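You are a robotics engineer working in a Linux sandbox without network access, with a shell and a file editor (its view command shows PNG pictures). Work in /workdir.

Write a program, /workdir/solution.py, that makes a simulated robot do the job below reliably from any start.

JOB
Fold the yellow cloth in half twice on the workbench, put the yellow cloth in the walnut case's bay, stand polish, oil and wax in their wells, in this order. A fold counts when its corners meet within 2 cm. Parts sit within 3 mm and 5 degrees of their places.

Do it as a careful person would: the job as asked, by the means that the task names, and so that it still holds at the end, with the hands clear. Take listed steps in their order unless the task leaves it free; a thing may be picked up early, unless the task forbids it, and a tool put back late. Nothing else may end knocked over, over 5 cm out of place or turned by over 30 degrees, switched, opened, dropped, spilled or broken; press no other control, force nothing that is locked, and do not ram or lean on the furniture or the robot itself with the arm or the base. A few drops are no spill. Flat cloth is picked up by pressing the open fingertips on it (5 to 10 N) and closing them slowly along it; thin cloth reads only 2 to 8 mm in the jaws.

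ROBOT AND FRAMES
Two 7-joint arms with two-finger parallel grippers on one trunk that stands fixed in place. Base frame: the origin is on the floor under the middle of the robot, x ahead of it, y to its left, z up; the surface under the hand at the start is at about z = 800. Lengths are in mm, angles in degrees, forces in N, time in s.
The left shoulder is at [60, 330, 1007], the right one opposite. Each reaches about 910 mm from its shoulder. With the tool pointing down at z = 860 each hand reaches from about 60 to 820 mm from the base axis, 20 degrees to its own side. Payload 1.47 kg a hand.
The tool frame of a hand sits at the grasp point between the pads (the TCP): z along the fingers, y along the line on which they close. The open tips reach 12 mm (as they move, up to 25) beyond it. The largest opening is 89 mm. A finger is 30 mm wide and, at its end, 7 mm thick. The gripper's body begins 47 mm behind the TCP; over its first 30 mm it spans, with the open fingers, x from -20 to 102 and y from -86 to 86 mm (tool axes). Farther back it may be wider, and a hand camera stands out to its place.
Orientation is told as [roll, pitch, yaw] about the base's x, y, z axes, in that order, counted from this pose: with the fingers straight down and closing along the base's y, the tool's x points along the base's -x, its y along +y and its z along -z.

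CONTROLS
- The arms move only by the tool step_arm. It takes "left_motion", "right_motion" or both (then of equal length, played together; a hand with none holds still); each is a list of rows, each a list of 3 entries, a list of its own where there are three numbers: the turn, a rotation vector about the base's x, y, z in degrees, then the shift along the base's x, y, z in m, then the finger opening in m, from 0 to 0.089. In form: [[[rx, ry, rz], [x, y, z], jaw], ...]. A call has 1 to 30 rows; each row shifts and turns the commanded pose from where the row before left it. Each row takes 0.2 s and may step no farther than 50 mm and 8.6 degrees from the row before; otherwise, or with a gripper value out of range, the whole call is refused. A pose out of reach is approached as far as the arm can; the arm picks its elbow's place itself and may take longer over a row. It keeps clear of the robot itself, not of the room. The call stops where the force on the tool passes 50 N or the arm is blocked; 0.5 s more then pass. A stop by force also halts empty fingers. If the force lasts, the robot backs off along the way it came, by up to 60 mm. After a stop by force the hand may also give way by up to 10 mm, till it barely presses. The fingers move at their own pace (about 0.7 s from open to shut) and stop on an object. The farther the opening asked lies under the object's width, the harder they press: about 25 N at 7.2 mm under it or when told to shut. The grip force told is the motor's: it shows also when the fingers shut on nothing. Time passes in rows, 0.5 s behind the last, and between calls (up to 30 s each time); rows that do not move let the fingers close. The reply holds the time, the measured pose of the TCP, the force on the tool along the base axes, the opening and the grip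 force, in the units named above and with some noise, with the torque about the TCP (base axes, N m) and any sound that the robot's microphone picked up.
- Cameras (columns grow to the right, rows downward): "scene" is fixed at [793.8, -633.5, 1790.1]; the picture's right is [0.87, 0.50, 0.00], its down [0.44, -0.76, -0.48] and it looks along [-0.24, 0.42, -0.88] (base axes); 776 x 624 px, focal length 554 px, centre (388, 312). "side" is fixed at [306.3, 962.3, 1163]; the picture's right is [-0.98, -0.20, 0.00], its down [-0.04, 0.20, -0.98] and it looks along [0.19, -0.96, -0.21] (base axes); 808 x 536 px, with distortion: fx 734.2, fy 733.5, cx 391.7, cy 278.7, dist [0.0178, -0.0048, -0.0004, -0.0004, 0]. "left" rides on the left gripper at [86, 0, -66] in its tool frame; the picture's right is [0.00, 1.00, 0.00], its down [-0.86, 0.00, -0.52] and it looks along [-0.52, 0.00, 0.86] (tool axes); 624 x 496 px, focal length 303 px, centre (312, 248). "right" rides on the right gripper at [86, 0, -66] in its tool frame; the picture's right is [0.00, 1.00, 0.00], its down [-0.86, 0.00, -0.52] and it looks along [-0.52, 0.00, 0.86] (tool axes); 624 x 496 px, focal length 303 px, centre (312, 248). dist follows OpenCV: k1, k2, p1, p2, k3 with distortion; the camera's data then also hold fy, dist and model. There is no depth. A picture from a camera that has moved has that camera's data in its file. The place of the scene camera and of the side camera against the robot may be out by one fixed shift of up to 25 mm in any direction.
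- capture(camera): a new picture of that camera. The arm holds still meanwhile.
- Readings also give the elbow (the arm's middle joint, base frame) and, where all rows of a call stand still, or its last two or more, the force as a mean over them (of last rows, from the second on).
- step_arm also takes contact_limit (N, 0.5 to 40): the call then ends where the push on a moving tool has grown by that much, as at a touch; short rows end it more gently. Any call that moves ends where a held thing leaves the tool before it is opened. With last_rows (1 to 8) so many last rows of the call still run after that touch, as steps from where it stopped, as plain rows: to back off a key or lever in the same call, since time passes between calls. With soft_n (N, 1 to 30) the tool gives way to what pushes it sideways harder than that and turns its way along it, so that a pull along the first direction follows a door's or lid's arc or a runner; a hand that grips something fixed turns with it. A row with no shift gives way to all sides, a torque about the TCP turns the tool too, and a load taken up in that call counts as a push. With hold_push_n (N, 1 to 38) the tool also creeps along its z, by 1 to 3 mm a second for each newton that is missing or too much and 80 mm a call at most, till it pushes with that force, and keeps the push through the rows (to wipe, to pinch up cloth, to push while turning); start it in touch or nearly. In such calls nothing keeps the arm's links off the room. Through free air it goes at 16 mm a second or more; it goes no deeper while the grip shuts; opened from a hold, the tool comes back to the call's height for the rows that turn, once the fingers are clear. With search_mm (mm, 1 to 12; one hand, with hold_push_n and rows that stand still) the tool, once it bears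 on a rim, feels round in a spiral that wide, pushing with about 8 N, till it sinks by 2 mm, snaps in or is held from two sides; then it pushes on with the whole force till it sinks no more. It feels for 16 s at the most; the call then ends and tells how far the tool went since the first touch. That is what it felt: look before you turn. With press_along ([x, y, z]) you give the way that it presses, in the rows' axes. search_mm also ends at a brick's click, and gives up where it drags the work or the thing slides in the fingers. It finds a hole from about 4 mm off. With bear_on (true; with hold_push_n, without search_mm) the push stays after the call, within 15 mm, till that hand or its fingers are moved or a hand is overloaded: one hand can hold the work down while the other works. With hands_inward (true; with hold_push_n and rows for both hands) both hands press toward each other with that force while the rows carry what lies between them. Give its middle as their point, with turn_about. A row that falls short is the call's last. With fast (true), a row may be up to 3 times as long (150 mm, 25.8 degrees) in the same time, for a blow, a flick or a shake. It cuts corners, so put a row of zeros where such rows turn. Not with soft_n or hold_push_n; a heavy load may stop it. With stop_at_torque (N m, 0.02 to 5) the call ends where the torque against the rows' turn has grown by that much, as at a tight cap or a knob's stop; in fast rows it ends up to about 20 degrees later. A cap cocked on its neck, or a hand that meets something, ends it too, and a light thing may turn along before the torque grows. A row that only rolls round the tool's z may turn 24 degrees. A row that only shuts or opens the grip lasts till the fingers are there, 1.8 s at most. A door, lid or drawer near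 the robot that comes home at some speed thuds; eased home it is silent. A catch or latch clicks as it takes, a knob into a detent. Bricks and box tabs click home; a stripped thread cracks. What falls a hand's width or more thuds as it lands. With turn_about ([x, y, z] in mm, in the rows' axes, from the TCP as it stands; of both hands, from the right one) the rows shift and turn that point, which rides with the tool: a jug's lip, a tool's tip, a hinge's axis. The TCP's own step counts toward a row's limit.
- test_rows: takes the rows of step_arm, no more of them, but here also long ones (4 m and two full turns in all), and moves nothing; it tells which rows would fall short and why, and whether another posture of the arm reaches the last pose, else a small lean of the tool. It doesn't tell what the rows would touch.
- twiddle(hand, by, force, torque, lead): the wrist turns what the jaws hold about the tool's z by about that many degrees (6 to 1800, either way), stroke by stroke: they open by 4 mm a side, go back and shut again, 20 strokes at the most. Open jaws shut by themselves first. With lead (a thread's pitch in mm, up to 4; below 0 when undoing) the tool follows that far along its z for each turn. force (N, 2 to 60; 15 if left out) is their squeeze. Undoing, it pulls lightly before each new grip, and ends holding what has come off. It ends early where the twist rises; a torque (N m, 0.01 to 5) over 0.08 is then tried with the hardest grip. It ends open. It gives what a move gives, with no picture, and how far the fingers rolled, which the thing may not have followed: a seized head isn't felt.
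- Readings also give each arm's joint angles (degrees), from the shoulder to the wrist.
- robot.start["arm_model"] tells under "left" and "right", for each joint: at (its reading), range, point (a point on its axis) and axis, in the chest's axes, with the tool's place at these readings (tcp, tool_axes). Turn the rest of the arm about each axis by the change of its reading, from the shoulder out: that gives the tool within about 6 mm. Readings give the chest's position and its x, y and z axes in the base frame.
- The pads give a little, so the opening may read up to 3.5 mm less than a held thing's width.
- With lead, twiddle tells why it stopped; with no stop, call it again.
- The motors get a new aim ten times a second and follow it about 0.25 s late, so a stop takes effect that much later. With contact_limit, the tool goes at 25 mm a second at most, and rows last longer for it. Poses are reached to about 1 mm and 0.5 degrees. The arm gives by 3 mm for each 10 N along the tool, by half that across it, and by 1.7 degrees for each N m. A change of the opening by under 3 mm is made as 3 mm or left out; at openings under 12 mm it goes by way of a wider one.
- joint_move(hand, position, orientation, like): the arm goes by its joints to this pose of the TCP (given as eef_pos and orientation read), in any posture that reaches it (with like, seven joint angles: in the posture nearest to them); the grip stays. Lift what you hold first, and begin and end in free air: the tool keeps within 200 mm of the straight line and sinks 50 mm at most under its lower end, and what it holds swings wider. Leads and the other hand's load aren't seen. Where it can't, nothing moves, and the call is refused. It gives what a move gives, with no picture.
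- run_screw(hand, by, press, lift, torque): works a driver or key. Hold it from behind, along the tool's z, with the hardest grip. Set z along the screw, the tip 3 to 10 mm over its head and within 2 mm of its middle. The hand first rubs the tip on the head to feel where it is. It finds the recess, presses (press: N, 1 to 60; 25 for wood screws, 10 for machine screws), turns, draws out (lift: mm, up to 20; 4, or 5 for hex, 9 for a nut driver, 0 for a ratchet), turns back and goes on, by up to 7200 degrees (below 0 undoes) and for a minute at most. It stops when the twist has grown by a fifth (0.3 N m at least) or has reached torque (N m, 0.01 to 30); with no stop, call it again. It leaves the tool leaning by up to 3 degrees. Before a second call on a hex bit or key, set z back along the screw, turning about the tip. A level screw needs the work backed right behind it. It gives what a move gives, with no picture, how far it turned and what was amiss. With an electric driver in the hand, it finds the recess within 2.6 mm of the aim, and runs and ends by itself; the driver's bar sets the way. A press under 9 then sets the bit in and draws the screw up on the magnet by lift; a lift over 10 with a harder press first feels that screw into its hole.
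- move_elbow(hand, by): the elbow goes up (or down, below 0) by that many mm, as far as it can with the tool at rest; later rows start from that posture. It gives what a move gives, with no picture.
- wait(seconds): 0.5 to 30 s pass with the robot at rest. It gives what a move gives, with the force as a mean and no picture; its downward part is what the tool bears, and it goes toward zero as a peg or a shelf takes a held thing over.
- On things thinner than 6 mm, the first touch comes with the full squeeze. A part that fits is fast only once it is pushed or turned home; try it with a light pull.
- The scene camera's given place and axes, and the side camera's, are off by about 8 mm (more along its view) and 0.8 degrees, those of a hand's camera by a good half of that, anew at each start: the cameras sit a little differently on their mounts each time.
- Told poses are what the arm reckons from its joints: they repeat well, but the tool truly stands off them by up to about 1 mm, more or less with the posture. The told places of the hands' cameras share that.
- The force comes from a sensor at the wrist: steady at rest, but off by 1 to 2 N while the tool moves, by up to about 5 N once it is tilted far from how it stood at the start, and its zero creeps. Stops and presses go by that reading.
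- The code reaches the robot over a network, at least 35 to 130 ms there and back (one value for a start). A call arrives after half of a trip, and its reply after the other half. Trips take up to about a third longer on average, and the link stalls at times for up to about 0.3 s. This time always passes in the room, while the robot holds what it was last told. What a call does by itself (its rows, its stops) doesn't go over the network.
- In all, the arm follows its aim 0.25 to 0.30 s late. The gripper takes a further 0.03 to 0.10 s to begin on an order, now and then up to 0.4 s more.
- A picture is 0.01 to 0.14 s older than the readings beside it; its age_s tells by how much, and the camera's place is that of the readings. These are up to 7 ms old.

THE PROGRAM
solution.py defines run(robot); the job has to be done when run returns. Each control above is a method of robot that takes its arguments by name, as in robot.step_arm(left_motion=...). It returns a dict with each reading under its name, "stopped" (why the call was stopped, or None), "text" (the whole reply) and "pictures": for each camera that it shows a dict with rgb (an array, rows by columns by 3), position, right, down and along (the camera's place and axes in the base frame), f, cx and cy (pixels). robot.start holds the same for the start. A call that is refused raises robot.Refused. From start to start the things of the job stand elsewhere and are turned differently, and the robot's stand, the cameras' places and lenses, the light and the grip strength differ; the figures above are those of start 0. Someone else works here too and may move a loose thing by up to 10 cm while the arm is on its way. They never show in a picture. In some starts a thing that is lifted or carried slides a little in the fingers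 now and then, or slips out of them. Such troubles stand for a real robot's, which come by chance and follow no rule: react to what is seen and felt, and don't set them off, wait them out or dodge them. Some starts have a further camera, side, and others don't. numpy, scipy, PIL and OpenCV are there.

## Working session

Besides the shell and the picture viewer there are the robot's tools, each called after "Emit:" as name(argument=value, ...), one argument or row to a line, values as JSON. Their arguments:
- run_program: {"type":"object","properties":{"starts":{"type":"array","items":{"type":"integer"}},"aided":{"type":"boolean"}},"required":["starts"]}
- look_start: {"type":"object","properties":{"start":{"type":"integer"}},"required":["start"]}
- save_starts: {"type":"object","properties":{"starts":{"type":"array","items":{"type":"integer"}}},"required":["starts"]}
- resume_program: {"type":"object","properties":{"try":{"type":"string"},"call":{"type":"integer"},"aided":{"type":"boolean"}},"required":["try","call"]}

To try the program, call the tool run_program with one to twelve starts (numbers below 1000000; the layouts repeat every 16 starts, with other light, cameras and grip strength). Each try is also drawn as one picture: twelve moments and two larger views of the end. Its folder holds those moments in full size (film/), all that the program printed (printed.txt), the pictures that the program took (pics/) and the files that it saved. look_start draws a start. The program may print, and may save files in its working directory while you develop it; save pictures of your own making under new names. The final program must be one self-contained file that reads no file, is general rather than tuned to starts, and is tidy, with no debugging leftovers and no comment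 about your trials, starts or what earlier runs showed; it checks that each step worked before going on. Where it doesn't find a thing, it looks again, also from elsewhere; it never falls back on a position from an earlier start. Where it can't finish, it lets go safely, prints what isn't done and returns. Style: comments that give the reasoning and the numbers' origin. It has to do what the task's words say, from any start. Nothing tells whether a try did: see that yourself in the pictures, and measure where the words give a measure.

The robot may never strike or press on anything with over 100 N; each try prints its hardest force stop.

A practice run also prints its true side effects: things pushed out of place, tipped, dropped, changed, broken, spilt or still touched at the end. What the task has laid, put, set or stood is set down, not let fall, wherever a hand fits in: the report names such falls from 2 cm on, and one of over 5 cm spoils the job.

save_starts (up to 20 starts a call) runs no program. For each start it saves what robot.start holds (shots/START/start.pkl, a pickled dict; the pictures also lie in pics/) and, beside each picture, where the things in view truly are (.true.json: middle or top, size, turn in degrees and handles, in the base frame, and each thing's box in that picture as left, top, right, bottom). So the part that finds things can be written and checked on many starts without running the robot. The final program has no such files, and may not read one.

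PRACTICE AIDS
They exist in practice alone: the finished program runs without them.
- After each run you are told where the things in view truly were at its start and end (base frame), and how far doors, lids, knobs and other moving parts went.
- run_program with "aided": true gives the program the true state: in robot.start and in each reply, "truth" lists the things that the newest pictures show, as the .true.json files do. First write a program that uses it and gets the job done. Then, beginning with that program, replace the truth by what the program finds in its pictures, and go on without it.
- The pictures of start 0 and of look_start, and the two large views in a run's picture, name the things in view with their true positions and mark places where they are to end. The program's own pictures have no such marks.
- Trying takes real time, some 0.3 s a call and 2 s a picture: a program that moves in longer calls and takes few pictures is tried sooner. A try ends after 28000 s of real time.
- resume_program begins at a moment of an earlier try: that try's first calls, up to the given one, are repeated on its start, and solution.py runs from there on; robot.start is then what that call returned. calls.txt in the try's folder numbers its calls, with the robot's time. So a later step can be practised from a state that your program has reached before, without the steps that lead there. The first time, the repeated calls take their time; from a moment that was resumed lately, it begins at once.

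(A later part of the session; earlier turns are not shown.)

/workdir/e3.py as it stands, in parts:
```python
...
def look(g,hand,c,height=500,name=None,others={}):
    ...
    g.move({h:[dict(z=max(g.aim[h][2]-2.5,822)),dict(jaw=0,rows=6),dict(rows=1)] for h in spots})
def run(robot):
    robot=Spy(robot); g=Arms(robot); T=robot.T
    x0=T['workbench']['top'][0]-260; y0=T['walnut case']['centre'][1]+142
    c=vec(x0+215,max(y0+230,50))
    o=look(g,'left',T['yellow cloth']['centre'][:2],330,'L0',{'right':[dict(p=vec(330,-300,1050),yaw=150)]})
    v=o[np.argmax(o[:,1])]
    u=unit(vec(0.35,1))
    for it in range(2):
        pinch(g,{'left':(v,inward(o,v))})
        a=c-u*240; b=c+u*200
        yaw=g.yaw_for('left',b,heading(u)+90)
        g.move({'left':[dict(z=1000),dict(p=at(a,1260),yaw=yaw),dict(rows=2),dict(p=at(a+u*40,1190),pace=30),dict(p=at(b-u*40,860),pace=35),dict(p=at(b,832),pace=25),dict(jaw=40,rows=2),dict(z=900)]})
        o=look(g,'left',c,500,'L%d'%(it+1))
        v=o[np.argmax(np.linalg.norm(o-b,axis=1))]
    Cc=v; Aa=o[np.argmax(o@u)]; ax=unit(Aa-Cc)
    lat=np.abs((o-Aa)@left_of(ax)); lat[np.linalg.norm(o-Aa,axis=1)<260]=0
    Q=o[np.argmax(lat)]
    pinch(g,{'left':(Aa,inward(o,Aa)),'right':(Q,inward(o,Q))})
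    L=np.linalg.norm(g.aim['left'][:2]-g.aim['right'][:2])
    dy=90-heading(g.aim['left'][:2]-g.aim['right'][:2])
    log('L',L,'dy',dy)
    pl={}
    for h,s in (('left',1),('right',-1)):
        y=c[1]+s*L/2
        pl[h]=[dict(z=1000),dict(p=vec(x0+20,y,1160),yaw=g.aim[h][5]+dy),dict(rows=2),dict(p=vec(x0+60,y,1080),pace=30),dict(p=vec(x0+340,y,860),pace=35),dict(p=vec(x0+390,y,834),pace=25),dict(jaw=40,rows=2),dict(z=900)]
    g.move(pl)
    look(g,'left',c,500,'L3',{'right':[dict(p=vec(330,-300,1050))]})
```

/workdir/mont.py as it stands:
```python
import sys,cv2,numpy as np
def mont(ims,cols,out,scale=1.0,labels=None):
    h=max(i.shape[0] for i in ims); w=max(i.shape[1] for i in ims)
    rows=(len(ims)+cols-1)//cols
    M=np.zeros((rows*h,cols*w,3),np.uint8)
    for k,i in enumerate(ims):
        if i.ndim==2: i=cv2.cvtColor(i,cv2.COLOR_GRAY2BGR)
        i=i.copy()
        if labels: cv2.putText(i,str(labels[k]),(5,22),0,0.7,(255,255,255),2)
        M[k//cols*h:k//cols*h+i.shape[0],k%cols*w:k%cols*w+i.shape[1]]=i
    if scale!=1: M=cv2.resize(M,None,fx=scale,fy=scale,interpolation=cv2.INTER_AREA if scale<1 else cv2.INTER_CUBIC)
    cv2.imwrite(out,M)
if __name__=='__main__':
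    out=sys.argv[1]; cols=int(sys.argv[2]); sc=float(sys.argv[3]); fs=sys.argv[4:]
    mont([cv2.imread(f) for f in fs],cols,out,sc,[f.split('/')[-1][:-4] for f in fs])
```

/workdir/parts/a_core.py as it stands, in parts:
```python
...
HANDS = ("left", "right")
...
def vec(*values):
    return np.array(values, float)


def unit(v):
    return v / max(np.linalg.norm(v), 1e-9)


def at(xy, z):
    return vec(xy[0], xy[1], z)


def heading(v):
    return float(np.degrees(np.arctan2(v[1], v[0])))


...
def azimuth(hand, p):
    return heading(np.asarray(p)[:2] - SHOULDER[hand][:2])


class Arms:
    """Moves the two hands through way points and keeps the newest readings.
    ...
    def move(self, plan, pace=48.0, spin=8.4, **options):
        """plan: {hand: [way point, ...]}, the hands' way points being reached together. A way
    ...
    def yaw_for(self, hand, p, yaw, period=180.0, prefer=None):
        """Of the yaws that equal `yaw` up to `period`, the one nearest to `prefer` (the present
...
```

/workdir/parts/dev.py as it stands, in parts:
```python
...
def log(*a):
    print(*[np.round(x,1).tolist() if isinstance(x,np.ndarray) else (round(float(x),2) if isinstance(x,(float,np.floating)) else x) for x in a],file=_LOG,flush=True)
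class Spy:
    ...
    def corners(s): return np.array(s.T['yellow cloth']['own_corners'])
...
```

Emit:
run_program(
  starts=[0,1,2,4,5,8,9,14],
  aided=true,
)

```text
start 0: the program ran to its end; ended at 79 s after 24 calls; force stops 0; side effects: none; picture: runs/004_start0/film.png
truly, at the start (base frame, mm): yellow cloth middle [577.0, 200.0, 822.0], its own corners [[623.0, 234.0, 801.0], [542.0, 296.0, 801.0], [626.0, 258.0, 815.0], [552.0, 113.0, 805.0]], 21% lying open; workbench top [460.0, -80.0, 802.0], turned -90.0 degrees; walnut case's bay top [559.0, -274.0, 812.0], turned -92.0 degrees; walnut case middle [558.0, -314.0, 818.0], turned -92.0 degrees; guitar polish bottle middle [623.0, -512.0, 854.0], turned -89.0 degrees; fretboard oil bottle middle [548.0, -509.0, 846.0], turned -86.0 degrees; fret wax tin middle [473.0, -506.0, 822.0], turned -92.0 degrees; long hex key middle [699.0, -505.0, 814.0], turned -14.0 degrees; steel threaded insert middle [704.0, -370.0, 810.0], turned -72.0 degrees; black neck bolt middle [743.0, 19.0, 840.0], turned -100.0 degrees; cardboard sheet middle [622.0, -236.0, 802.0], turned -92.0 degrees; mahogany trial block middle [743.0, 19.0, 818.0], turned -100.0 degrees; brass threaded insert middle [737.0, -286.0, 810.0], turned -72.0 degrees; plywood board middle [628.0, -851.0, 977.0], turned -90.0 degrees; drill chuck middle [650.0, -850.0, 1132.0], turned to -0.2 degrees (shut 0.0, open 360.0); grip mat middle [635.0, -865.0, 972.0], its own corners [[502.0, -660.0, 972.0], [502.0, -1061.0, 972.0], [710.0, -1073.0, 972.0], [800.0, -660.0, 972.0]], 100% lying open
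truly, at the end (base frame, mm): yellow cloth middle [515.0, 38.0, 806.0], its own corners [[373.0, 171.0, 803.0], [403.0, -114.0, 801.0], [594.0, -55.0, 816.0], [594.0, 190.0, 801.0]], 76% lying open; workbench top [460.0, -80.0, 802.0], turned -90.0 degrees; walnut case's bay top [559.0, -274.0, 812.0], turned -92.0 degrees; walnut case middle [558.0, -314.0, 818.0], turned -92.0 degrees; guitar polish bottle middle [623.0, -512.0, 854.0], turned -89.0 degrees; fretboard oil bottle middle [548.0, -509.0, 846.0], turned -86.0 degrees; fret wax tin middle [473.0, -506.0, 822.0], turned -92.0 degrees; cardboard sheet middle [622.0, -236.0, 802.0], turned -92.0 degrees; steel threaded insert middle [704.0, -370.0, 810.0], turned -72.0 degrees
truly, parts that move: drill chuck turns from 0 (shut) to 360 (open) degrees: -0.2 at the start, -0.2 to -0.2 on the way, -0.2 at the end; vise jaw slides from 0 (shut) to 90 (open) mm: 80 at the start, 80 to 80 on the way, 80 at the end

start 1: the program ran to its end; ended at 75 s after 24 calls; force stops 0; side effects: none; picture: runs/004_start1/film.png
truly, at the start (base frame, mm): yellow cloth middle [592.0, 291.0, 824.0], its own corners [[634.0, 300.0, 801.0], [585.0, 385.0, 801.0], [659.0, 342.0, 801.0], [552.0, 189.0, 804.0]], 22% lying open; workbench top [460.0, -30.0, 802.0], turned -90.0 degrees; walnut case's bay top [563.0, -225.0, 812.0], turned -93.0 degrees; walnut case middle [561.0, -265.0, 818.0], turned -93.0 degrees; guitar polish bottle middle [625.0, -463.0, 854.0], turned -89.0 degrees; fretboard oil bottle middle [550.0, -459.0, 846.0], turned -86.0 degrees; fret wax tin middle [475.0, -456.0, 822.0], turned -93.0 degrees; cardboard sheet middle [625.0, -187.0, 802.0], turned -92.0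 degrees
truly, at the end (base frame, mm): yellow cloth middle [538.0, 60.0, 810.0], its own corners [[598.0, 26.0, 804.0], [456.0, -24.0, 804.0], [372.0, 106.0, 801.0], [622.0, 221.0, 825.0]], 56% lying open; workbench top [460.0, -30.0, 802.0], turned -90.0 degrees; walnut case's bay top [563.0, -225.0, 812.0], turned -93.0 degrees; walnut case middle [561.0, -265.0, 818.0], turned -93.0 degrees; guitar polish bottle middle [625.0, -463.0, 854.0], turned -89.0 degrees; fretboard oil bottle middle [550.0, -459.0, 846.0], turned -86.0 degrees; fret wax tin middle [475.0, -456.0, 822.0], turned -93.0 degrees; cardboard sheet middle [625.0, -188.0, 802.0], turned -92.0 degrees; steel threaded insert middle [706.0, -321.0, 810.0], turned -73.0 degrees
truly, parts that move: right bench drawer slides from 0 (shut) to 340 (open) mm: 0 at the start, 0 to 0 on the way, 0 at the end; vise jaw slides from 0 (shut) to 90 (open) mm: 80 at the start, 80 to 80 on the way, 80 at the end; vise handle turns from 0 (shut) to 8100 (open) degrees: 7200 at the start, 7200 to 7200 on the way, 7200 at the end

start 2: the program ran to its end; ended at 81 s after 23 calls; force stops 0; side effects: none; picture: runs/004_start2/film.png
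truly, at the start (base frame, mm): yellow cloth middle [652.0, 329.0, 820.0], its own corners [[688.0, 338.0, 801.0], [626.0, 420.0, 801.0], [705.0, 352.0, 801.0], [667.0, 214.0, 805.0]], 21% lying open; workbench top [510.0, 20.0, 802.0], turned -90.0 degrees; walnut case's bay top [622.0, -184.0, 812.0], turned -91.0 degrees; walnut case middle [621.0, -224.0, 818.0], turned -91.0 degrees; guitar polish bottle middle [691.0, -420.0, 854.0], turned -87.0 degrees; fretboard oil bottle middle [616.0, -419.0, 846.0], turned -84.0 degrees; fret wax tin middle [541.0, -418.0, 822.0], turned -91.0 degrees; plywood board middle [678.0, -751.0, 977.0], turned -90.0 degrees; grip mat middle [685.0, -765.0, 972.0], its own corners [[552.0, -560.0, 972.0], [552.0, -961.0, 972.0], [760.0, -973.0, 972.0], [850.0, -560.0, 972.0]], 100% lying open; drill chuck middle [700.0, -750.0, 1132.0], turned to -0.2 degrees (shut 0.0, open 360.0); drill press table middle [695.0, -756.0, 954.0], slid to 0.0 (shut 0.0, open 40.0); drill quill middle [700.0, -750.0, 1240.0], slid to 48.6 (shut 0.0, open 60.0)
truly, at the end (base frame, mm): yellow cloth middle [504.0, 267.0, 808.0], its own corners [[449.0, 146.0, 809.0], [471.0, 172.0, 801.0], [483.0, 420.0, 814.0], [588.0, 293.0, 806.0]], 35% lying open; workbench top [510.0, 20.0, 802.0], turned -90.0 degrees; walnut case's bay top [622.0, -184.0, 812.0], turned -91.0 degrees; walnut case middle [621.0, -224.0, 818.0], turned -91.0 degrees; guitar polish bottle middle [691.0, -420.0, 854.0], turned -87.0 degrees; fretboard oil bottle middle [616.0, -419.0, 846.0], turned -84.0 degrees; fret wax tin middle [541.0, -418.0, 822.0], turned -91.0 degrees; right bench drawer middle [472.0, -330.0, 678.0], slid to 0.0 (shut 0.0, open 340.0)
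truly, parts that move: drill chuck turns from 0 (shut) to 360 (open) degrees: -0.2 at the start, -0.2 to -0.2 on the way, -0.2 at the end; drill press table slides from 0 (shut) to 40 (open) mm: 0 at the start, 0 to 0 on the way, 0 at the end; drill quill slides from 0 (shut) to 60 (open) mm: 48.6 at the start, 48.6 to 48.6 on the way, 48.6 at the end; right bench drawer slides from 0 (shut) to 340 (open) mm: 0 at the start, 0 to 0 on the way, 0 at the end; left bench drawer slides from 0 (shut) to 340 (open) mm: 0 at the start, 0 to 0 on the way, 0 at the end; vise jaw slides from 0 (shut) to 90 (open) mm: 80 at the start, 80 to 80 on the way, 80 at the end

start 4: the program ran to its end; ended at 79 s after 23 calls; force stops 0; side effects: none; picture: runs/004_start4/film.png
truly, at the start (base frame, mm): yellow cloth middle [609.0, 487.0, 821.0], its own corners [[653.0, 499.0, 801.0], [613.0, 612.0, 801.0], [661.0, 513.0, 827.0], [551.0, 401.0, 801.0]], 21% lying open; workbench top [510.0, 170.0, 802.0], turned -90.0 degrees; walnut case's bay top [617.0, -36.0, 812.0], turned -89.0 degrees; walnut case middle [618.0, -76.0, 818.0], turned -89.0 degrees; guitar polish bottle middle [695.0, -270.0, 854.0], turned -85.0 degrees; fretboard oil bottle middle [620.0, -271.0, 846.0], turned -82.0 degrees; fret wax tin middle [545.0, -273.0, 822.0], turned -89.0 degrees; drill chuck middle [700.0, -600.0, 1132.0], turned to -0.2 degrees (shut 0.0, open 360.0); plywood board middle [678.0, -601.0, 977.0], turned -90.0 degrees; grip mat middle [685.0, -615.0, 972.0], its own corners [[552.0, -410.0, 972.0], [552.0, -811.0, 972.0], [760.0, -823.0, 972.0], [850.0, -410.0, 972.0]], 100% lying open; drill press table middle [695.0, -606.0, 954.0], slid to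 0.0 (shut 0.0, open 40.0); drill quill middle [700.0, -600.0, 1240.0], slid to 48.6 (shut 0.0, open 60.0); guitar neck middle [702.0, -863.0, 996.0], turned -90.0 degrees; cardboard sheet middle [677.0, 5.0, 802.0], turned -88.0 degrees; black neck bolt middle [784.0, 267.0, 840.0], turned -97.0 degrees
truly, at the end (base frame, mm): yellow cloth middle [580.0, 285.0, 808.0], its own corners [[416.0, 367.0, 801.0], [636.0, 438.0, 816.0], [569.0, 178.0, 818.0], [505.0, 158.0, 810.0]], 62% lying open; workbench top [510.0, 170.0, 802.0], turned -90.0 degrees; walnut case's bay top [617.0, -36.0, 812.0], turned -89.0 degrees; walnut case middle [618.0, -76.0, 818.0], turned -89.0 degrees; guitar polish bottle middle [695.0, -270.0, 854.0], turned -85.0 degrees; fretboard oil bottle middle [620.0, -271.0, 846.0], turned -82.0 degrees; fret wax tin middle [545.0, -273.0, 822.0], turned -89.0 degrees
truly, parts that move: drill chuck turns from 0 (shut) to 360 (open) degrees: -0.2 at the start, -0.2 to -0.2 on the way, -0.2 at the end; drill press table slides from 0 (shut) to 40 (open) mm: 0 at the start, 0 to 0 on the way, 0 at the end; drill quill slides from 0 (shut) to 60 (open) mm: 48.6 at the start, 48.6 to 48.6 on the way, 48.6 at the end; vise jaw slides from 0 (shut) to 90 (open) mm: 80 at the start, 80 to 80 on the way, 80 at the end

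start 5: the program ran to its end; ended at 72 s after 24 calls; force stops 0; side effects: none; picture: runs/004_start5/film.png
truly, at the start (base frame, mm): yellow cloth middle [669.0, 200.0, 817.0], its own corners [[698.0, 209.0, 801.0], [650.0, 285.0, 801.0], [712.0, 264.0, 805.0], [630.0, 132.0, 811.0]], 22% lying open; workbench top [510.0, -130.0, 802.0], turned -90.0 degrees; walnut case's bay top [622.0, -310.0, 812.0], turned -91.0 degrees; walnut case middle [621.0, -350.0, 818.0], turned -91.0 degrees; guitar polish bottle middle [692.0, -546.0, 854.0], turned -87.0 degrees; fretboard oil bottle middle [617.0, -545.0, 846.0], turned -84.0 degrees; fret wax tin middle [542.0, -545.0, 822.0], turned -91.0 degrees; cardboard sheet middle [683.0, -271.0, 802.0], turned -90.0 degrees; right bench drawer middle [471.0, -480.0, 678.0], slid to 0.0 (shut 0.0, open 340.0); steel threaded insert middle [769.0, -402.0, 810.0], turned -71.0 degrees; long hex key middle [769.0, -538.0, 814.0], turned -13.0 degrees; brass threaded insert middle [800.0, -317.0, 810.0], turned -71.0 degrees
truly, at the end (base frame, mm): yellow cloth middle [560.0, 24.0, 806.0], its own corners [[572.0, -89.0, 810.0], [509.0, -119.0, 805.0], [392.0, 116.0, 801.0], [637.0, 178.0, 814.0]], 70% lying open; workbench top [510.0, -130.0, 802.0], turned -90.0 degrees; walnut case's bay top [622.0, -311.0, 812.0], turned -91.0 degrees; walnut case middle [622.0, -351.0, 818.0], turned -91.0 degrees; guitar polish bottle middle [693.0, -547.0, 854.0], turned -87.0 degrees; fretboard oil bottle middle [618.0, -546.0, 846.0], turned -84.0 degrees; fret wax tin middle [543.0, -545.0, 822.0], turned -91.0 degrees; cardboard sheet middle [683.0, -272.0, 802.0], turned -90.0 degrees;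 right bench drawer middle [471.0, -480.0, 678.0], slid to 0.0 (shut 0.0, open 340.0)
truly, parts that move: right bench drawer slides from 0 (shut) to 340 (open) mm: 0 at the start, 0 to 0 on the way, 0 at the end; left bench drawer slides from 0 (shut) to 340 (open) mm: 0 at the start, 0 to 0 on the way, 0 at the end; vise jaw slides from 0 (shut) to 90 (open) mm: 80 at the start, 80 to 80 on the way, 80 at the end; vise handle turns from 0 (shut) to 8100 (open) degrees: 7200 at the start, 7200 to 7200 on the way, 7200 at the end

start 8: the program ran to its end; ended at 70 s after 23 calls; force stops 0; side effects: none; picture: runs/004_start8/film.png
truly, at the start (base frame, mm): yellow cloth middle [575.0, 291.0, 822.0], its own corners [[617.0, 304.0, 801.0], [558.0, 395.0, 801.0], [597.0, 330.0, 832.0], [554.0, 180.0, 805.0]], 23% lying open; workbench top [460.0, -30.0, 802.0], turned -90.0 degrees; walnut case's bay top [564.0, -243.0, 812.0], turned -91.0 degrees; walnut case middle [563.0, -283.0, 818.0], turned -91.0 degrees; guitar polish bottle middle [631.0, -479.0, 854.0], turned -88.0 degrees; fretboard oil bottle middle [556.0, -477.0, 846.0], turned -85.0 degrees; fret wax tin middle [481.0, -475.0, 822.0], turned -91.0 degrees; cardboard sheet middle [626.0, -204.0, 802.0], turned -91.0 degrees; right bench drawer middle [422.0, -380.0, 678.0], slid to 0.0 (shut 0.0, open 340.0); steel threaded insert middle [709.0, -336.0, 810.0], turned -71.0 degrees; long hex key middle [707.0, -472.0, 814.0], turned -13.0 degrees; brass threaded insert middle [741.0, -252.0, 810.0], turned -71.0 degrees
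truly, at the end (base frame, mm): yellow cloth middle [565.0, 79.0, 809.0], its own corners [[517.0, -48.0, 804.0], [504.0, -74.0, 804.0], [476.0, 217.0, 801.0], [571.0, 115.0, 820.0]], 44% lying open; workbench top [460.0, -30.0, 802.0], turned -90.0 degrees; walnut case's bay top [564.0, -243.0, 812.0], turned -91.0 degrees; walnut case middle [563.0, -283.0, 818.0], turned -91.0 degrees; guitar polish bottle middle [631.0, -479.0, 854.0], turned -88.0 degrees; fretboard oil bottle middle [556.0, -477.0, 846.0], turned -85.0 degrees; fret wax tin middle [481.0, -475.0, 822.0], turned -91.0 degrees; cardboard sheet middle [626.0, -204.0, 802.0], turned -91.0 degrees; steel threaded insert middle [709.0, -336.0, 810.0], turned -71.0 degrees
truly, parts that move: right bench drawer slides from 0 (shut) to 340 (open) mm: 0 at the start, 0 to 0 on the way, 0 at the end; vise jaw slides from 0 (shut) to 90 (open) mm: 80 at the start, 80 to 80 on the way, 80 at the end

start 9: the program ran to its end; ended at 81 s after 24 calls; force stops 0; side effects: none; picture: runs/004_start9/film.png
truly, at the start (base frame, mm): yellow cloth middle [680.0, 196.0, 823.0], its own corners [[731.0, 216.0, 801.0], [656.0, 312.0, 801.0], [735.0, 246.0, 824.0], [640.0, 72.0, 805.0]], 21% lying open; workbench top [560.0, -130.0, 802.0], turned -90.0 degrees; walnut case's bay top [659.0, -322.0, 812.0], turned -92.0 degrees; walnut case middle [657.0, -362.0, 818.0], turned -92.0 degrees; guitar polish bottle middle [724.0, -559.0, 854.0], turned -88.0 degrees; fretboard oil bottle middle [649.0, -557.0, 846.0], turned -85.0 degrees; fret wax tin middle [574.0, -555.0, 822.0], turned -92.0 degrees
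truly, at the end (base frame, mm): yellow cloth middle [637.0, 45.0, 809.0], its own corners [[540.0, 160.0, 823.0], [543.0, -121.0, 804.0], [653.0, -39.0, 805.0], [698.0, 175.0, 818.0]], 59% lying open; workbench top [560.0, -130.0, 802.0], turned -90.0 degrees; walnut case's bay top [659.0, -322.0, 812.0], turned -92.0 degrees; walnut case middle [657.0, -362.0, 818.0], turned -92.0 degrees; guitar polish bottle middle [724.0, -559.0, 854.0], turned -88.0 degrees; fretboard oil bottle middle [649.0, -557.0, 846.0], turned -85.0 degrees; fret wax tin middle [574.0, -555.0, 822.0], turned -92.0 degrees
truly, parts that move: vise jaw slides from 0 (shut) to 90 (open) mm: 80 at the start, 80 to 80 on the way, 80 at the end; vise handle turns from 0 (shut) to 8100 (open) degrees: 7200 at the start, 7200 to 7200 on the way, 7200 at the end; right bench drawer slides from 0 (shut) to 340 (open) mm: 0 at the start, 0 to 0 on the way, 0 at the end

start 14: the program ran to its end; ended at 68 s after 24 calls; force stops 0; side effects: none; picture: runs/004_start14/film.png
truly, at the start (base frame, mm): yellow cloth middle [618.0, 313.0, 825.0], its own corners [[671.0, 320.0, 801.0], [614.0, 402.0, 801.0], [674.0, 351.0, 827.0], [574.0, 215.0, 806.0]], 19% lying open; workbench top [510.0, 20.0, 802.0], turned -90.0 degrees; walnut case's bay top [604.0, -192.0, 812.0], turned -93.0 degrees; walnut case middle [602.0, -232.0, 818.0], turned -93.0 degrees; guitar polish bottle middle [666.0, -430.0, 854.0], turned -89.0 degrees; fretboard oil bottle middle [592.0, -427.0, 846.0], turned -86.0 degrees; fret wax tin middle [517.0, -424.0, 822.0], turned -93.0 degrees; drill chuck middle [700.0, -750.0, 1132.0], turned to -0.2 degrees (shut 0.0, open 360.0); drill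 quill middle [700.0, -750.0, 1240.0], slid to 48.6 (shut 0.0, open 60.0); plywood board middle [678.0, -751.0, 977.0], turned -91.0 degrees; grip mat middle [685.0, -765.0, 972.0], its own corners [[552.0, -560.0, 972.0], [552.0, -961.0, 972.0], [760.0, -974.0, 972.0], [850.0, -560.0, 972.0]], 100% lying open
truly, at the end (base frame, mm): yellow cloth middle [552.0, 143.0, 806.0], its own corners [[396.0, 272.0, 807.0], [451.0, -10.0, 816.0], [703.0, 16.0, 805.0], [676.0, 270.0, 803.0]], 87% lying open; workbench top [510.0, 20.0, 802.0], turned -90.0 degrees; walnut case's bay top [604.0, -192.0, 812.0], turned -93.0 degrees; walnut case middle [602.0, -232.0, 818.0], turned -93.0 degrees; guitar polish bottle middle [666.0, -431.0, 854.0], turned -89.0 degrees; fretboard oil bottle middle [592.0, -427.0, 846.0], turned -86.0 degrees; fret wax tin middle [517.0, -424.0, 822.0], turned -93.0 degrees; right bench drawer middle [471.0, -330.0, 678.0], slid to 0.0 (shut 0.0, open 340.0); cardboard sheet middle [667.0, -155.0, 802.0], turned -92.0 degrees
truly, parts that move: drill chuck turns from 0 (shut) to 360 (open) degrees: -0.2 at the start, -0.2 to -0.2 on the way, -0.2 at the end; drill quill slides from 0 (shut) to 60 (open) mm: 48.6 at the start, 48.6 to 48.6 on the way, 48.6 at the end; right bench drawer slides from 0 (shut) to 340 (open) mm: 0 at the start, 0 to 0 on the way, 0 at the end; left bench drawer slides from 0 (shut) to 340 (open) mm: 0 at the start, 0 to 0 on the way, 0 at the end; vise jaw slides from 0 (shut) to 90 (open) mm: 80 at the start, 80 to 80 on the way, 80 at the end
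```

```bash
cd /workdir; ls runs/004_start0; python3 -c "
from mont import *
import glob
ims=[];lab=[]
for s in [0,1,2,4,5,8,9,14]:
    for k in range(1,4): ims.append(cv2.imread(glob.glob(f'runs/004_start{s}/**/L{k}.png',recursive=True)[0])[70:570,40:600]); lab.append(f'{s}.{k}')
mont(ims,6,'v/a.png',0.58,lab)
"; cut -c1-200 $(find runs/004_start2 -name log.txt)
```

```text
L0.png
L1.png
L2.png
L3.png
calls.txt
film
film.png
log.txt
pics
printed.txt
solution.py
#1 t=4.4(5s) l[652.4, 392.1, 1043.3] [0, 17, 90] F[0.3, 0.5, 0.3] w88.7 g0| r[328.8, -299.6, 1049.5] [0, 0, 150] F[0.0, -0.2, 0.0] w88.7 g0| 
#2 cap left [[688, 338, 801], [626, 420, 801], [705, 352, 801], [667, 214, 805]] 0.21 868.0
#3 t=8.3(7s) l[639.7, 403.3, 842.7] [0, 0, -169] F[0.4, 0.4, 0.5] w40.0 g0| 
#4 t=9.9(9s) l[639.8, 404.1, 829.0] [0, 0, -169] F[0.8, -0.2, 2.4] w40.3 g0| stopped in row 5 (left hand): the force on the tool changed by as much as was asked; the c
#5 t=17.9(55s) l[640.8, 402.6, 829.7] [0, 0, -169] F[0.6, -0.7, 7.0] w6.5 g4| 
#6 t=24.6(36s) l[466.9, 153.0, 1001.0] [0, 0, 161] F[-0.1, 0.1, 0.2] w2.5 g28| 
#7 t=28.0(18s) l[531.4, 337.5, 899.1] [0, 0, 161] F[0.3, 0.4, 0.3] w39.7 g0| 
#8 t=30.6(3s) l[402.3, 148.4, 1210.1] [0, 17, -180] F[0.8, 0.1, 0.2] w88.7 g0| 
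#9 cap left [[567, 191, 805], [531, 353, 801], [385, 209, 801], [447, 131, 801]] 0.35 834.0
#10 t=33.2(4s) l[391.3, 175.9, 840.9] [0, 0, 132] F[0.4, 0.2, 0.6] w40.0 g0| 
#11 t=34.9(9s) l[391.9, 175.3, 826.1] [0, 0, 132] F[-0.1, -0.2, 2.4] w40.0 g0| stopped in row 5 (left hand): the force on the tool changed by as much as was asked; the c
#12 t=43.0(39s) l[394.8, 175.1, 826.9] [0, 0, 132] F[1.4, 0.9, 9.7] w8.1 g7| 
#13 t=49.6(29s) l[483.5, 202.8, 953.5] [0, 0, 161] F[0.2, -0.1, 0.5] w2.8 g28| 
#14 t=52.8(16s) l[531.1, 338.2, 899.0] [0, 0, 161] F[0.4, -0.1, 0.4] w39.7 g0| 
#15 t=55.3(2s) l[402.1, 149.6, 1210.6] [0, 17, -180] F[0.0, 0.2, 0.3] w88.3 g0| 
#16 cap left [[415, 87, 801], [463, 119, 801], [481, 360, 814], [601, 310, 816]] 0.39 832.0
#17 t=59.5(6s) l[544.5, 350.4, 840.1] [0, 0, 167] F[0.5, 0.2, 0.7] w39.7 g0| r[490.6, 101.1, 841.6] [0, 0, -88] F[-0.2, 0.2, 0.0] w39.7 g0| 
#18 t=61.2(6s) l[545.0, 349.1, 826.6] [0, 0, 167] F[0.1, 0.0, 1.4] w39.7 g0| stopped in row 5 (left hand): the force on the tool changed by as much as was asked; the c
#19 t=62.8(8s) r[491.0, 101.6, 830.4] [0, 0, -88] F[-0.1, -0.1, 1.4] w39.7 g0| stopped in row 5 (right hand): the force on the tool changed by as much as was asked; the 
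#20 t=75.7(68s) l[545.4, 349.1, 826.9] [0, 0, 167] F[-0.3, -0.9, 6.9] w1.9 g28| r[491.0, 101.6, 828.6] [0, 0, -87] F[-0.4, 0.6, 2.8] w6.5 g3| 
L 253.32 dy 12.31
#21 t=77.1(9s) l[544.2, 349.5, 957.5] [0, 0, 167] F[0.3, 0.1, 0.2] w1.9 g28| r[490.6, 101.1, 958.4] [0, 0, -87] F[-0.4, 0.4, 0.3] w0.0 g20| stopped in row 4 (right hand): the held thing left the tool;
#22 t=80.5(10s) l[402.7, 148.8, 1211.3] [0, 17, 180] F[0.5, 0.2, 0.3] w88.7 g0| r[329.7, -299.5, 1049.9] [0, 0, -75] F[0.0, 0.5, 0.1] w40.0 g0| 
#23 cap left [[449, 146, 809], [471, 172, 801], [483, 420, 814], [588, 293, 806]] 0.35 853.0
```

View /workdir/v/a.png

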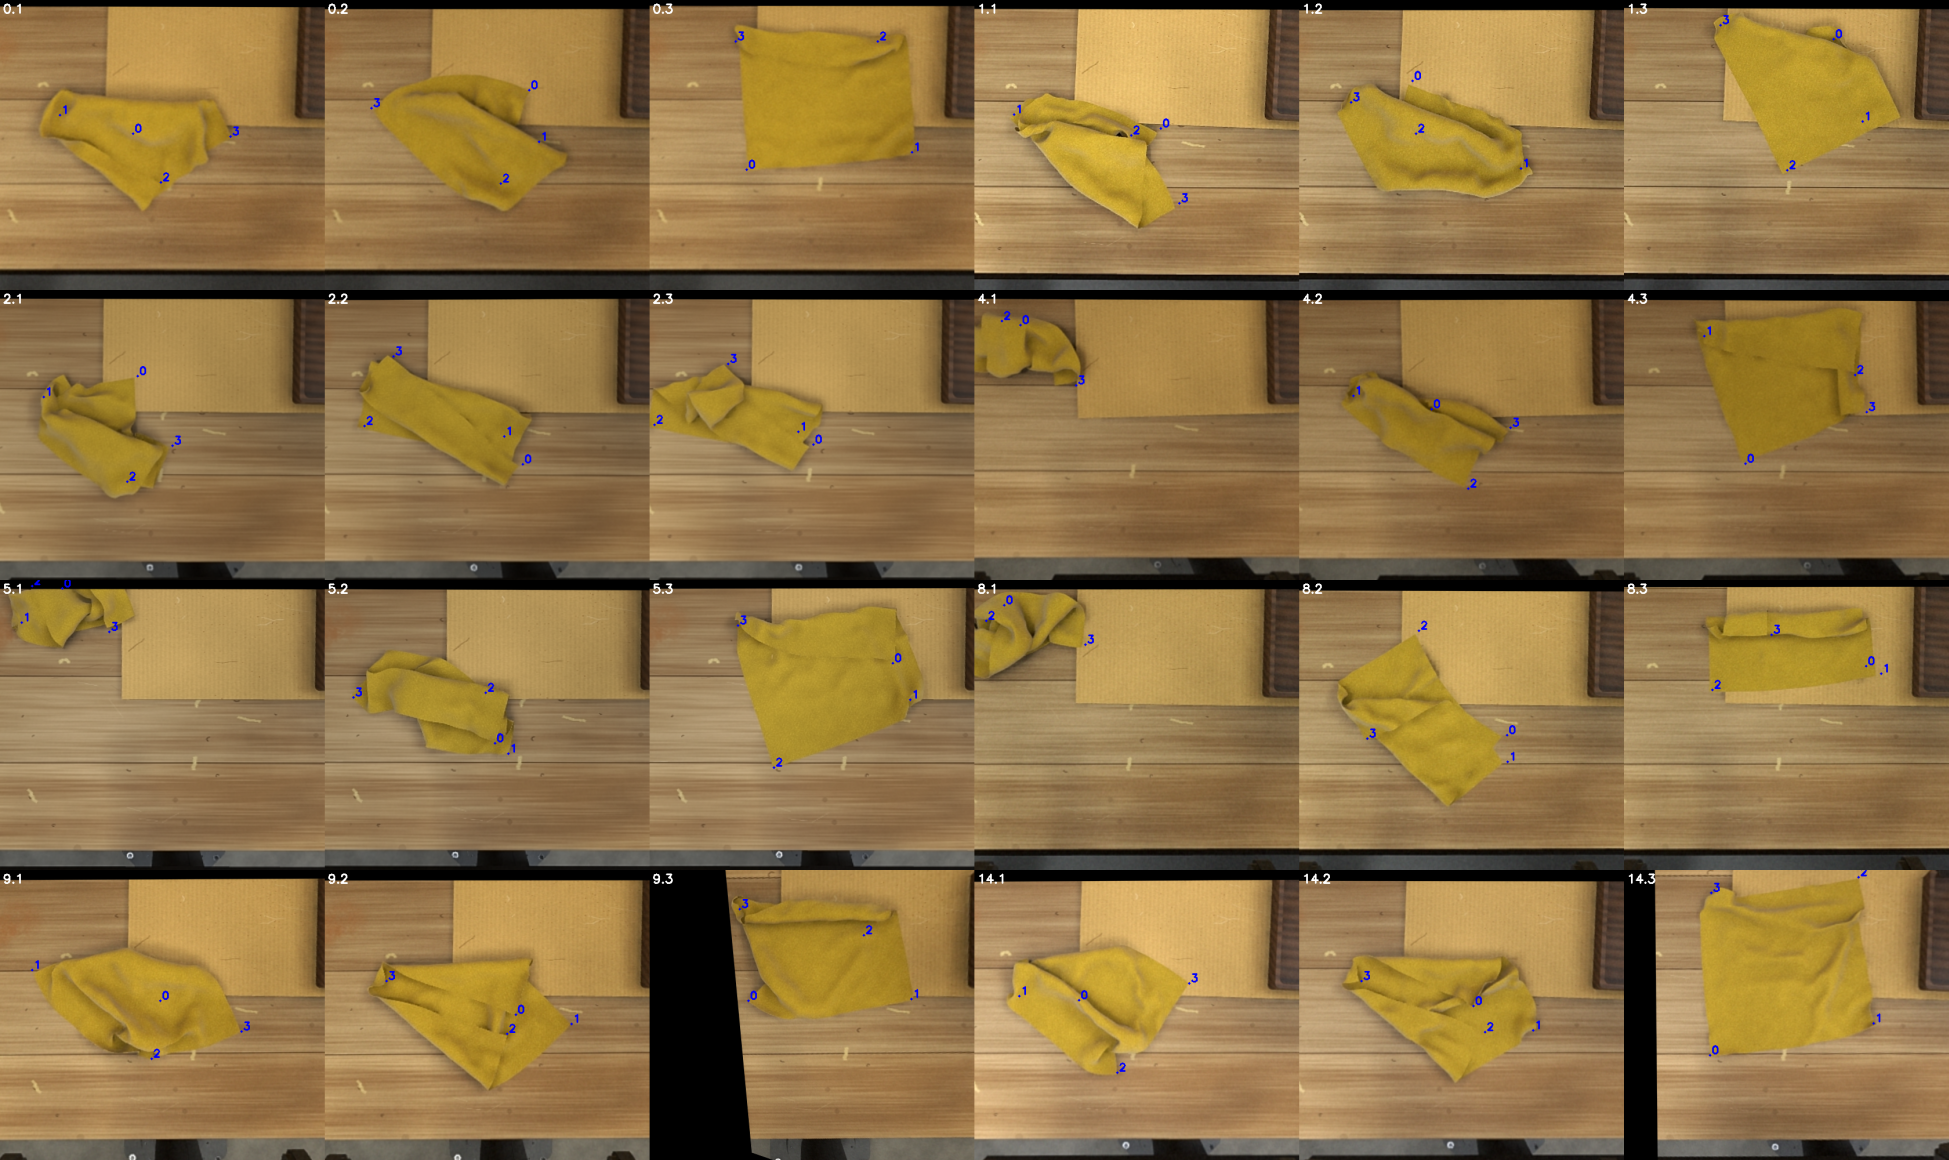

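```bash
cd /workdir; for s in 4 5 8 0 14; do echo == $s; sed -n '4,6p;10,12p;17,21p' runs/004_start$s/log.txt | sed 's/stopped in row//; s/the force on the tool.*//' | cut -c1-170; done; python3 -c "
from mont import *
ims=[cv2.imread(f'runs/004_start{s}/L0.png')[170:470,150:490] for s in [0,1,2,4,5,8,9,14]]
mont(ims,4,'v/a.png',1.2,[0,1,2,4,5,8,9,14])"
```

```text
== 4
#4 t=9.5(8s) l[619.5, 588.0, 826.7] [0, 0, 177] F[0.0, -0.1, 1.1] w39.6 g0|  6 (left hand): 
#5 t=17.8(28s) l[620.6, 587.8, 827.3] [0, 0, 177] F[0.8, -0.6, 4.7] w8.0 g2| 
#6 t=19.0(6s) l[619.0, 587.6, 934.6] [0, 0, 177] F[-0.3, -1.0, 0.0] w0.0 g7|  3 (left hand): the held thing left the tool; the commanded pose is now the 
#10 t=28.7(6s) l[630.2, 592.0, 827.1] [0, 0, 135] F[-0.2, -0.1, 1.5] w40.0 g1|  6 (left hand): 
#11 t=36.7(28s) l[630.6, 591.1, 826.9] [0, 0, 135] F[-0.1, -1.2, 4.6] w3.2 g4| 
#12 t=43.4(34s) l[457.3, 277.7, 1024.8] [0, 0, 161] F[-0.3, -0.4, 0.3] w2.0 g26| 
#17 t=55.1(7s) l[526.7, 484.9, 825.8] [0, 0, -163] F[-0.1, 0.3, 0.9] w40.4 g0|  6 (left hand): 
#18 t=56.8(9s) r[451.3, 244.9, 828.6] [0, 0, -127] F[0.0, -0.3, 0.4] w40.4 g0|  6 (right hand): 
#19 t=65.2(34s) l[527.8, 485.0, 826.1] [0, 0, -163] F[-0.1, -0.2, 5.8] w2.0 g26| r[451.0, 244.7, 828.8] [0, 0, -127] F[0.4, 0.6, 3.1] w2.0 g19| 
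L 251.57 dy 17.44
#20 t=72.0(37s) l[640.6, 421.7, 834.3] [0, 0, -146] F[0.1, 0.2, 0.4] w2.0 g26| r[640.7, 169.2, 835.4] [8, 13, -108] F[-0.2, 0.1, -0.5] w2.0 g19| 
== 5
#4 t=10.0(8s) l[641.9, 285.2, 828.7] [0, 0, -166] F[0.2, -0.2, 1.8] w39.7 g0|  6 (left hand): 
#5 t=13.7(14s) l[642.0, 283.5, 828.0] [0, 0, -166] F[-0.5, -0.7, 4.7] w0.0 g22| 
#6 t=20.4(11s) l[466.6, 55.8, 1000.5] [0, 0, 161] F[0.1, -0.2, 0.4] w0.0 g22| 
#10 t=29.6(5s) l[684.6, 125.7, 841.3] [0, 0, -125] F[0.0, -0.4, -0.1] w40.3 g0| 
#11 t=31.2(7s) l[684.1, 125.6, 828.8] [0, 0, -125] F[0.0, -0.1, 1.0] w40.3 g0|  5 (left hand): 
#12 t=37.3(34s) l[685.5, 126.1, 830.8] [0, 0, -125] F[-0.7, 1.1, 7.2] w2.3 g25| 
#17 t=52.7(4s) l[516.3, 264.8, 840.9] [0, 0, 179] F[0.2, 0.0, 0.2] w40.3 g0| r[508.3, 32.2, 841.8] [0, 0, -139] F[-0.3, 0.1, 0.3] w40.3 g0| 
#18 t=54.5(5s) l[516.6, 264.8, 826.4] [0, 0, 179] F[0.1, -0.3, 1.6] w40.3 g0|  5 (left hand): 
#19 t=56.1(6s) r[508.9, 32.5, 828.3] [0, 0, -139] F[-0.1, 0.1, 0.5] w40.3 g0|  5 (right hand): 
#20 t=59.6(18s) l[516.9, 263.5, 826.7] [0, 0, 179] F[-0.1, -2.1, 4.8] w1.7 g28| r[508.4, 35.5, 830.2] [0, 1, -138] F[-0.6, 3.2, 4.9] w2.0 g28| 
L 229.45 dy 2.05
== 8
#4 t=9.9(8s) l[573.4, 377.6, 827.9] [0, 0, -164] F[-0.2, 0.1, 0.9] w40.0 g0|  6 (left hand): 
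#5 t=17.9(28s) l[573.7, 377.2, 828.2] [0, 0, -164] F[-0.1, 0.0, 5.0] w7.0 g8| 
#6 t=19.2(6s) l[572.3, 377.4, 966.6] [0, 0, -164] F[0.1, 0.0, -0.7] w0.0 g22|  4 (left hand): the held thing left the tool; the commanded pose is now the 
#10 t=26.8(7s) l[628.9, 224.1, 826.3] [0, 0, -138] F[0.1, 0.1, 0.9] w39.7 g0|  6 (left hand): 
#11 t=30.0(11s) l[629.4, 224.7, 826.3] [0, 0, -138] F[-0.1, 1.1, 4.9] w1.6 g25| 
#12 t=36.6(34s) l[424.9, 119.6, 977.6] [0, 0, 160] F[0.2, 0.1, 0.2] w1.6 g25| 
#17 t=48.3(6s) l[480.5, 287.4, 826.7] [0, 0, 143] F[-0.1, 0.3, 1.7] w40.3 g0|  5 (left hand): 
#18 t=50.1(7s) r[295.3, 114.4, 825.9] [0, 0, -98] F[0.2, 0.4, 1.3] w39.7 g1|  6 (right hand): 
#19 t=58.4(31s) l[480.3, 285.6, 827.3] [0, 0, 143] F[-0.9, -1.2, 5.8] w1.9 g24| r[296.8, 115.3, 826.6] [0, 0, -98] F[2.5, 2.2, 3.8] w2.9 g8| 
L 253.43 dy 46.95
#20 t=65.0(39s) l[589.8, 213.9, 834.8] [0, 0, -170] F[-0.2, -2.5, 0.6] w1.9 g24| r[589.6, -36.3, 835.5] [0, 0, -51] F[-0.4, 2.6, 0.8] w2.6 g7| 
== 0
#4 t=10.2(10s) l[565.4, 280.5, 827.7] [0, 0, -158] F[-0.4, 0.5, 2.3] w39.6 g0|  6 (left hand): 
#5 t=18.3(47s) l[566.5, 279.4, 828.3] [0, 1, -159] F[0.0, -0.9, 6.5] w6.8 g2| 
#6 t=25.0(32s) l[424.8, 88.4, 977.5] [0, 0, 160] F[-0.5, -0.4, 0.2] w2.0 g24| 
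#10 t=33.7(4s) l[436.1, -41.6, 841.1] [0, 0, 157] F[0.2, -0.1, 0.6] w40.5 g0| 
#11 t=35.2(5s) l[435.7, -40.8, 829.2] [0, 0, 157] F[0.2, 0.4, 0.7] w40.5 g0|  5 (left hand): 
#12 t=38.7(15s) l[436.5, -41.0, 829.7] [0, 0, 157] F[0.3, 0.8, 4.9] w1.5 g24| 
#17 t=54.7(5s) l[474.4, 234.5, 840.9] [0, 0, 175] F[0.3, -0.4, -0.2] w40.5 g0| r[320.6, 36.9, 840.3] [0, 0, -76] F[-0.7, -0.3, -0.3] w40.5 g0| 
#18 t=56.4(6s) l[474.2, 234.4, 825.6] [0, 0, 175] F[-0.1, -0.3, 0.9] w40.5 g0|  5 (left hand): 
#19 t=58.2(5s) r[320.9, 37.2, 825.9] [0, 0, -76] F[-0.7, -0.1, 0.3] w40.5 g0|  6 (right hand): 
#20 t=66.8(32s) l[475.4, 232.9, 825.9] [0, 0, 175] F[-1.6, -1.1, 5.9] w2.0 g23| r[322.0, 38.5, 827.3] [0, 0, -76] F[-0.4, 0.2, 6.7] w8.3 g10| 
L 249.78 dy 37.86
== 14
#4 t=9.0(9s) l[634.8, 388.2, 828.7] [0, 0, 165] F[-0.5, 0.0, 1.6] w40.0 g0|  5 (left hand): 
#5 t=12.6(19s) l[635.1, 386.9, 829.2] [0, 0, 165] F[0.1, -0.6, 6.4] w3.2 g28| 
#6 t=19.2(33s) l[465.6, 145.5, 1001.6] [0, 0, 161] F[-0.2, 0.1, 0.0] w3.2 g28| 
#10 t=27.9(3s) l[516.2, 71.0, 840.5] [0, 0, -177] F[-0.3, -0.1, 0.2] w39.7 g0| 
#11 t=29.3(3s) l[516.0, 71.0, 829.5] [0, 0, -177] F[-0.1, 0.0, 1.0] w39.7 g0|  4 (left hand): 
#12 t=32.5(12s) l[516.8, 70.8, 829.8] [0, 0, -178] F[-0.3, 0.2, 4.5] w1.9 g28| 
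#17 t=48.7(6s) l[525.2, 326.3, 840.6] [0, 0, -163] F[-0.2, -0.1, 0.0] w39.7 g0| r[376.2, 139.9, 840.4] [0, 0, -82] F[-0.4, 0.3, -0.3] w39.7 g0| 
#18 t=50.4(6s) l[525.6, 326.2, 825.3] [0, 0, -163] F[-0.4, 0.1, 0.8] w39.7 g0|  5 (left hand): 
#19 t=52.2(6s) r[377.3, 140.4, 825.0] [0, 0, -82] F[-0.1, -0.2, 1.1] w39.7 g0|  6 (right hand): 
#20 t=56.0(17s) l[526.6, 325.6, 826.1] [0, 0, -163] F[-0.9, -0.4, 4.7] w10.4 g28| r[377.6, 140.2, 825.5] [0, 0, -82] F[0.6, -0.2, 4.4] w1.9 g28| 
L 237.73 dy 38.6
```

View /workdir/v/a.png

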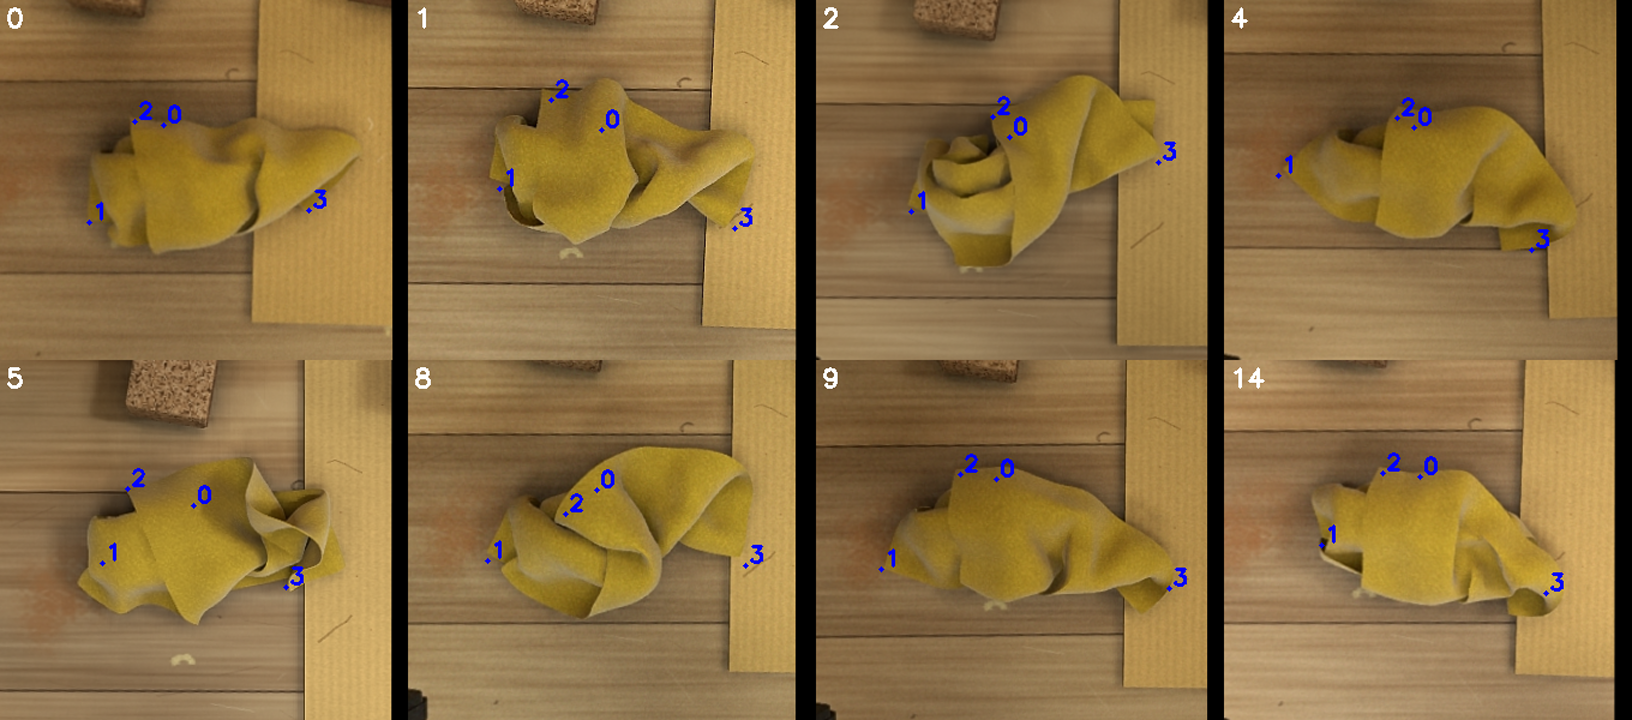

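```bash
cd /workdir; python3 - <<'E'
s=open('e3.py').read()
open('ecommon.py','w').write(s[:s.index('def run(')])
E
cat > e4.py <<'E'
def pinch2(g,spots,w=50,inset=22,press=3.0):
    P={h:v+d*inset for h,(v,d) in spots.items()}
    g.move({h:[dict(p=at(P[h],880),yaw=g.yaw_for(h,P[h],heading(spots[h][1])+90,prefer=azimuth(h,P[h])+180),pitch=0,roll=0,jaw=w),dict(z=838)] for h in spots})
    for h in spots:
        g.move({h:[dict(z=815,pace=3)]},contact_limit=4)
    g.move({h:[dict(z=g.aim[h][2]-press),dict(rows=1)] for h in spots})
    g.move({h:[dict(jaw=14,rows=3)] for h in spots})
    g.move({h:[dict(jaw=0)] for h in spots})
    g.move({h:[dict(z=g.aim[h][2]+5)] for h in spots})
def run(robot):
    robot=Spy(robot); g=Arms(robot)
    x0=250; c=vec(x0+215,140)
    robot.capture(camera='left'); C=robot.corners()[:,:2]; m=C.mean(0)
    pinch2(g,{'left':(C[0],unit(m-C[0])),'right':(C[1],unit(m-C[1]))})
    L=np.linalg.norm(g.aim['left'][:2]-g.aim['right'][:2])
    dy=90-heading(g.aim['left'][:2]-g.aim['right'][:2])
    log('L',L,'dy',dy)
    pl={}
    for h,s in (('left',1),('right',-1)):
        y=c[1]+s*(L+4)/2
        pl[h]=[dict(p=vec(480,y,1130)),dict(p=vec(x0+10,y,1150),yaw=g.aim[h][5]+dy),dict(rows=2),dict(p=vec(x0+40,y,1080),pace=30),dict(p=vec(x0+300,y,860),pace=35),dict(p=vec(x0+350,y,840),pace=25),dict(z=832)]
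    g.move(pl)
    robot.capture(camera='left');robot.capture(camera='right')
    g.move({h:[dict(jaw=40),dict(z=900)] for h in HANDS})
    look(g,'left',c,500,'L3',{'right':[dict(p=vec(330,-300,1050))]})
E
cat parts/a_core.py parts/dev.py ecommon.py e4.py > solution.py; python3 -c "import solution"; tail -3 runs/004_start14/calls.txt
```

```text
22 64.6 s step_arm
23 68.0 s step_arm
24 68.0 s capture
```

Emit:
resume_program(
  try="004_start14",
  call=23,
  aided=true,
)

```text
start 14: the program ran to its end; ended at 97 s after 15 calls; force stops 0; side effects: none; picture: runs/005_start14/film.png
truly, at the start (base frame, mm): yellow cloth middle [618.0, 313.0, 825.0], its own corners [[671.0, 320.0, 801.0], [614.0, 402.0, 801.0], [674.0, 351.0, 827.0], [574.0, 215.0, 806.0]], 19% lying open; workbench top [510.0, 20.0, 802.0], turned -90.0 degrees; walnut case's bay top [604.0, -192.0, 812.0], turned -93.0 degrees; walnut case middle [602.0, -232.0, 818.0], turned -93.0 degrees; guitar polish bottle middle [666.0, -430.0, 854.0], turned -89.0 degrees; fretboard oil bottle middle [592.0, -427.0, 846.0], turned -86.0 degrees; fret wax tin middle [517.0, -424.0, 822.0], turned -93.0 degrees; drill chuck middle [700.0, -750.0, 1132.0], turned to -0.2 degrees (shut 0.0, open 360.0); drill quill middle [700.0, -750.0, 1240.0], slid to 48.6 (shut 0.0, open 60.0); plywood board middle [678.0, -751.0, 977.0], turned -91.0 degrees; grip mat middle [685.0, -765.0, 972.0], its own corners [[552.0, -560.0, 972.0], [552.0, -961.0, 972.0], [760.0, -974.0, 972.0], [850.0, -560.0, 972.0]], 100% lying open
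truly, at the end (base frame, mm): yellow cloth middle [505.0, 119.0, 804.0], its own corners [[621.0, 272.0, 818.0], [579.0, 10.0, 813.0], [400.0, -57.0, 801.0], [347.0, 224.0, 809.0]], 83% lying open; workbench top [510.0, 20.0, 802.0], turned -90.0 degrees; walnut case's bay top [604.0, -192.0, 812.0], turned -93.0 degrees; walnut case middle [602.0, -232.0, 818.0], turned -93.0 degrees; guitar polish bottle middle [666.0, -431.0, 854.0], turned -89.0 degrees; fretboard oil bottle middle [592.0, -427.0, 846.0], turned -86.0 degrees; fret wax tin middle [517.0, -424.0, 822.0], turned -93.0 degrees; right bench drawer middle [471.0, -330.0, 678.0], slid to 0.0 (shut 0.0, open 340.0); cardboard sheet middle [667.0, -155.0, 802.0], turned -92.0 degrees
truly, parts that move: drill chuck turns from 0 (shut) to 360 (open) degrees: -0.2 at the start, -0.2 to -0.2 on the way, -0.2 at the end; drill quill slides from 0 (shut) to 60 (open) mm: 48.6 at the start, 48.6 to 48.6 on the way, 48.6 at the end; right bench drawer slides from 0 (shut) to 340 (open) mm: 0 at the start, 0 to 0 on the way, 0 at the end; left bench drawer slides from 0 (shut) to 340 (open) mm: 0 at the start, 0 to 0 on the way, 0 at the end; vise jaw slides from 0 (shut) to 90 (open) mm: 80 at the start, 80 to 80 on the way, 80 at the end
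```

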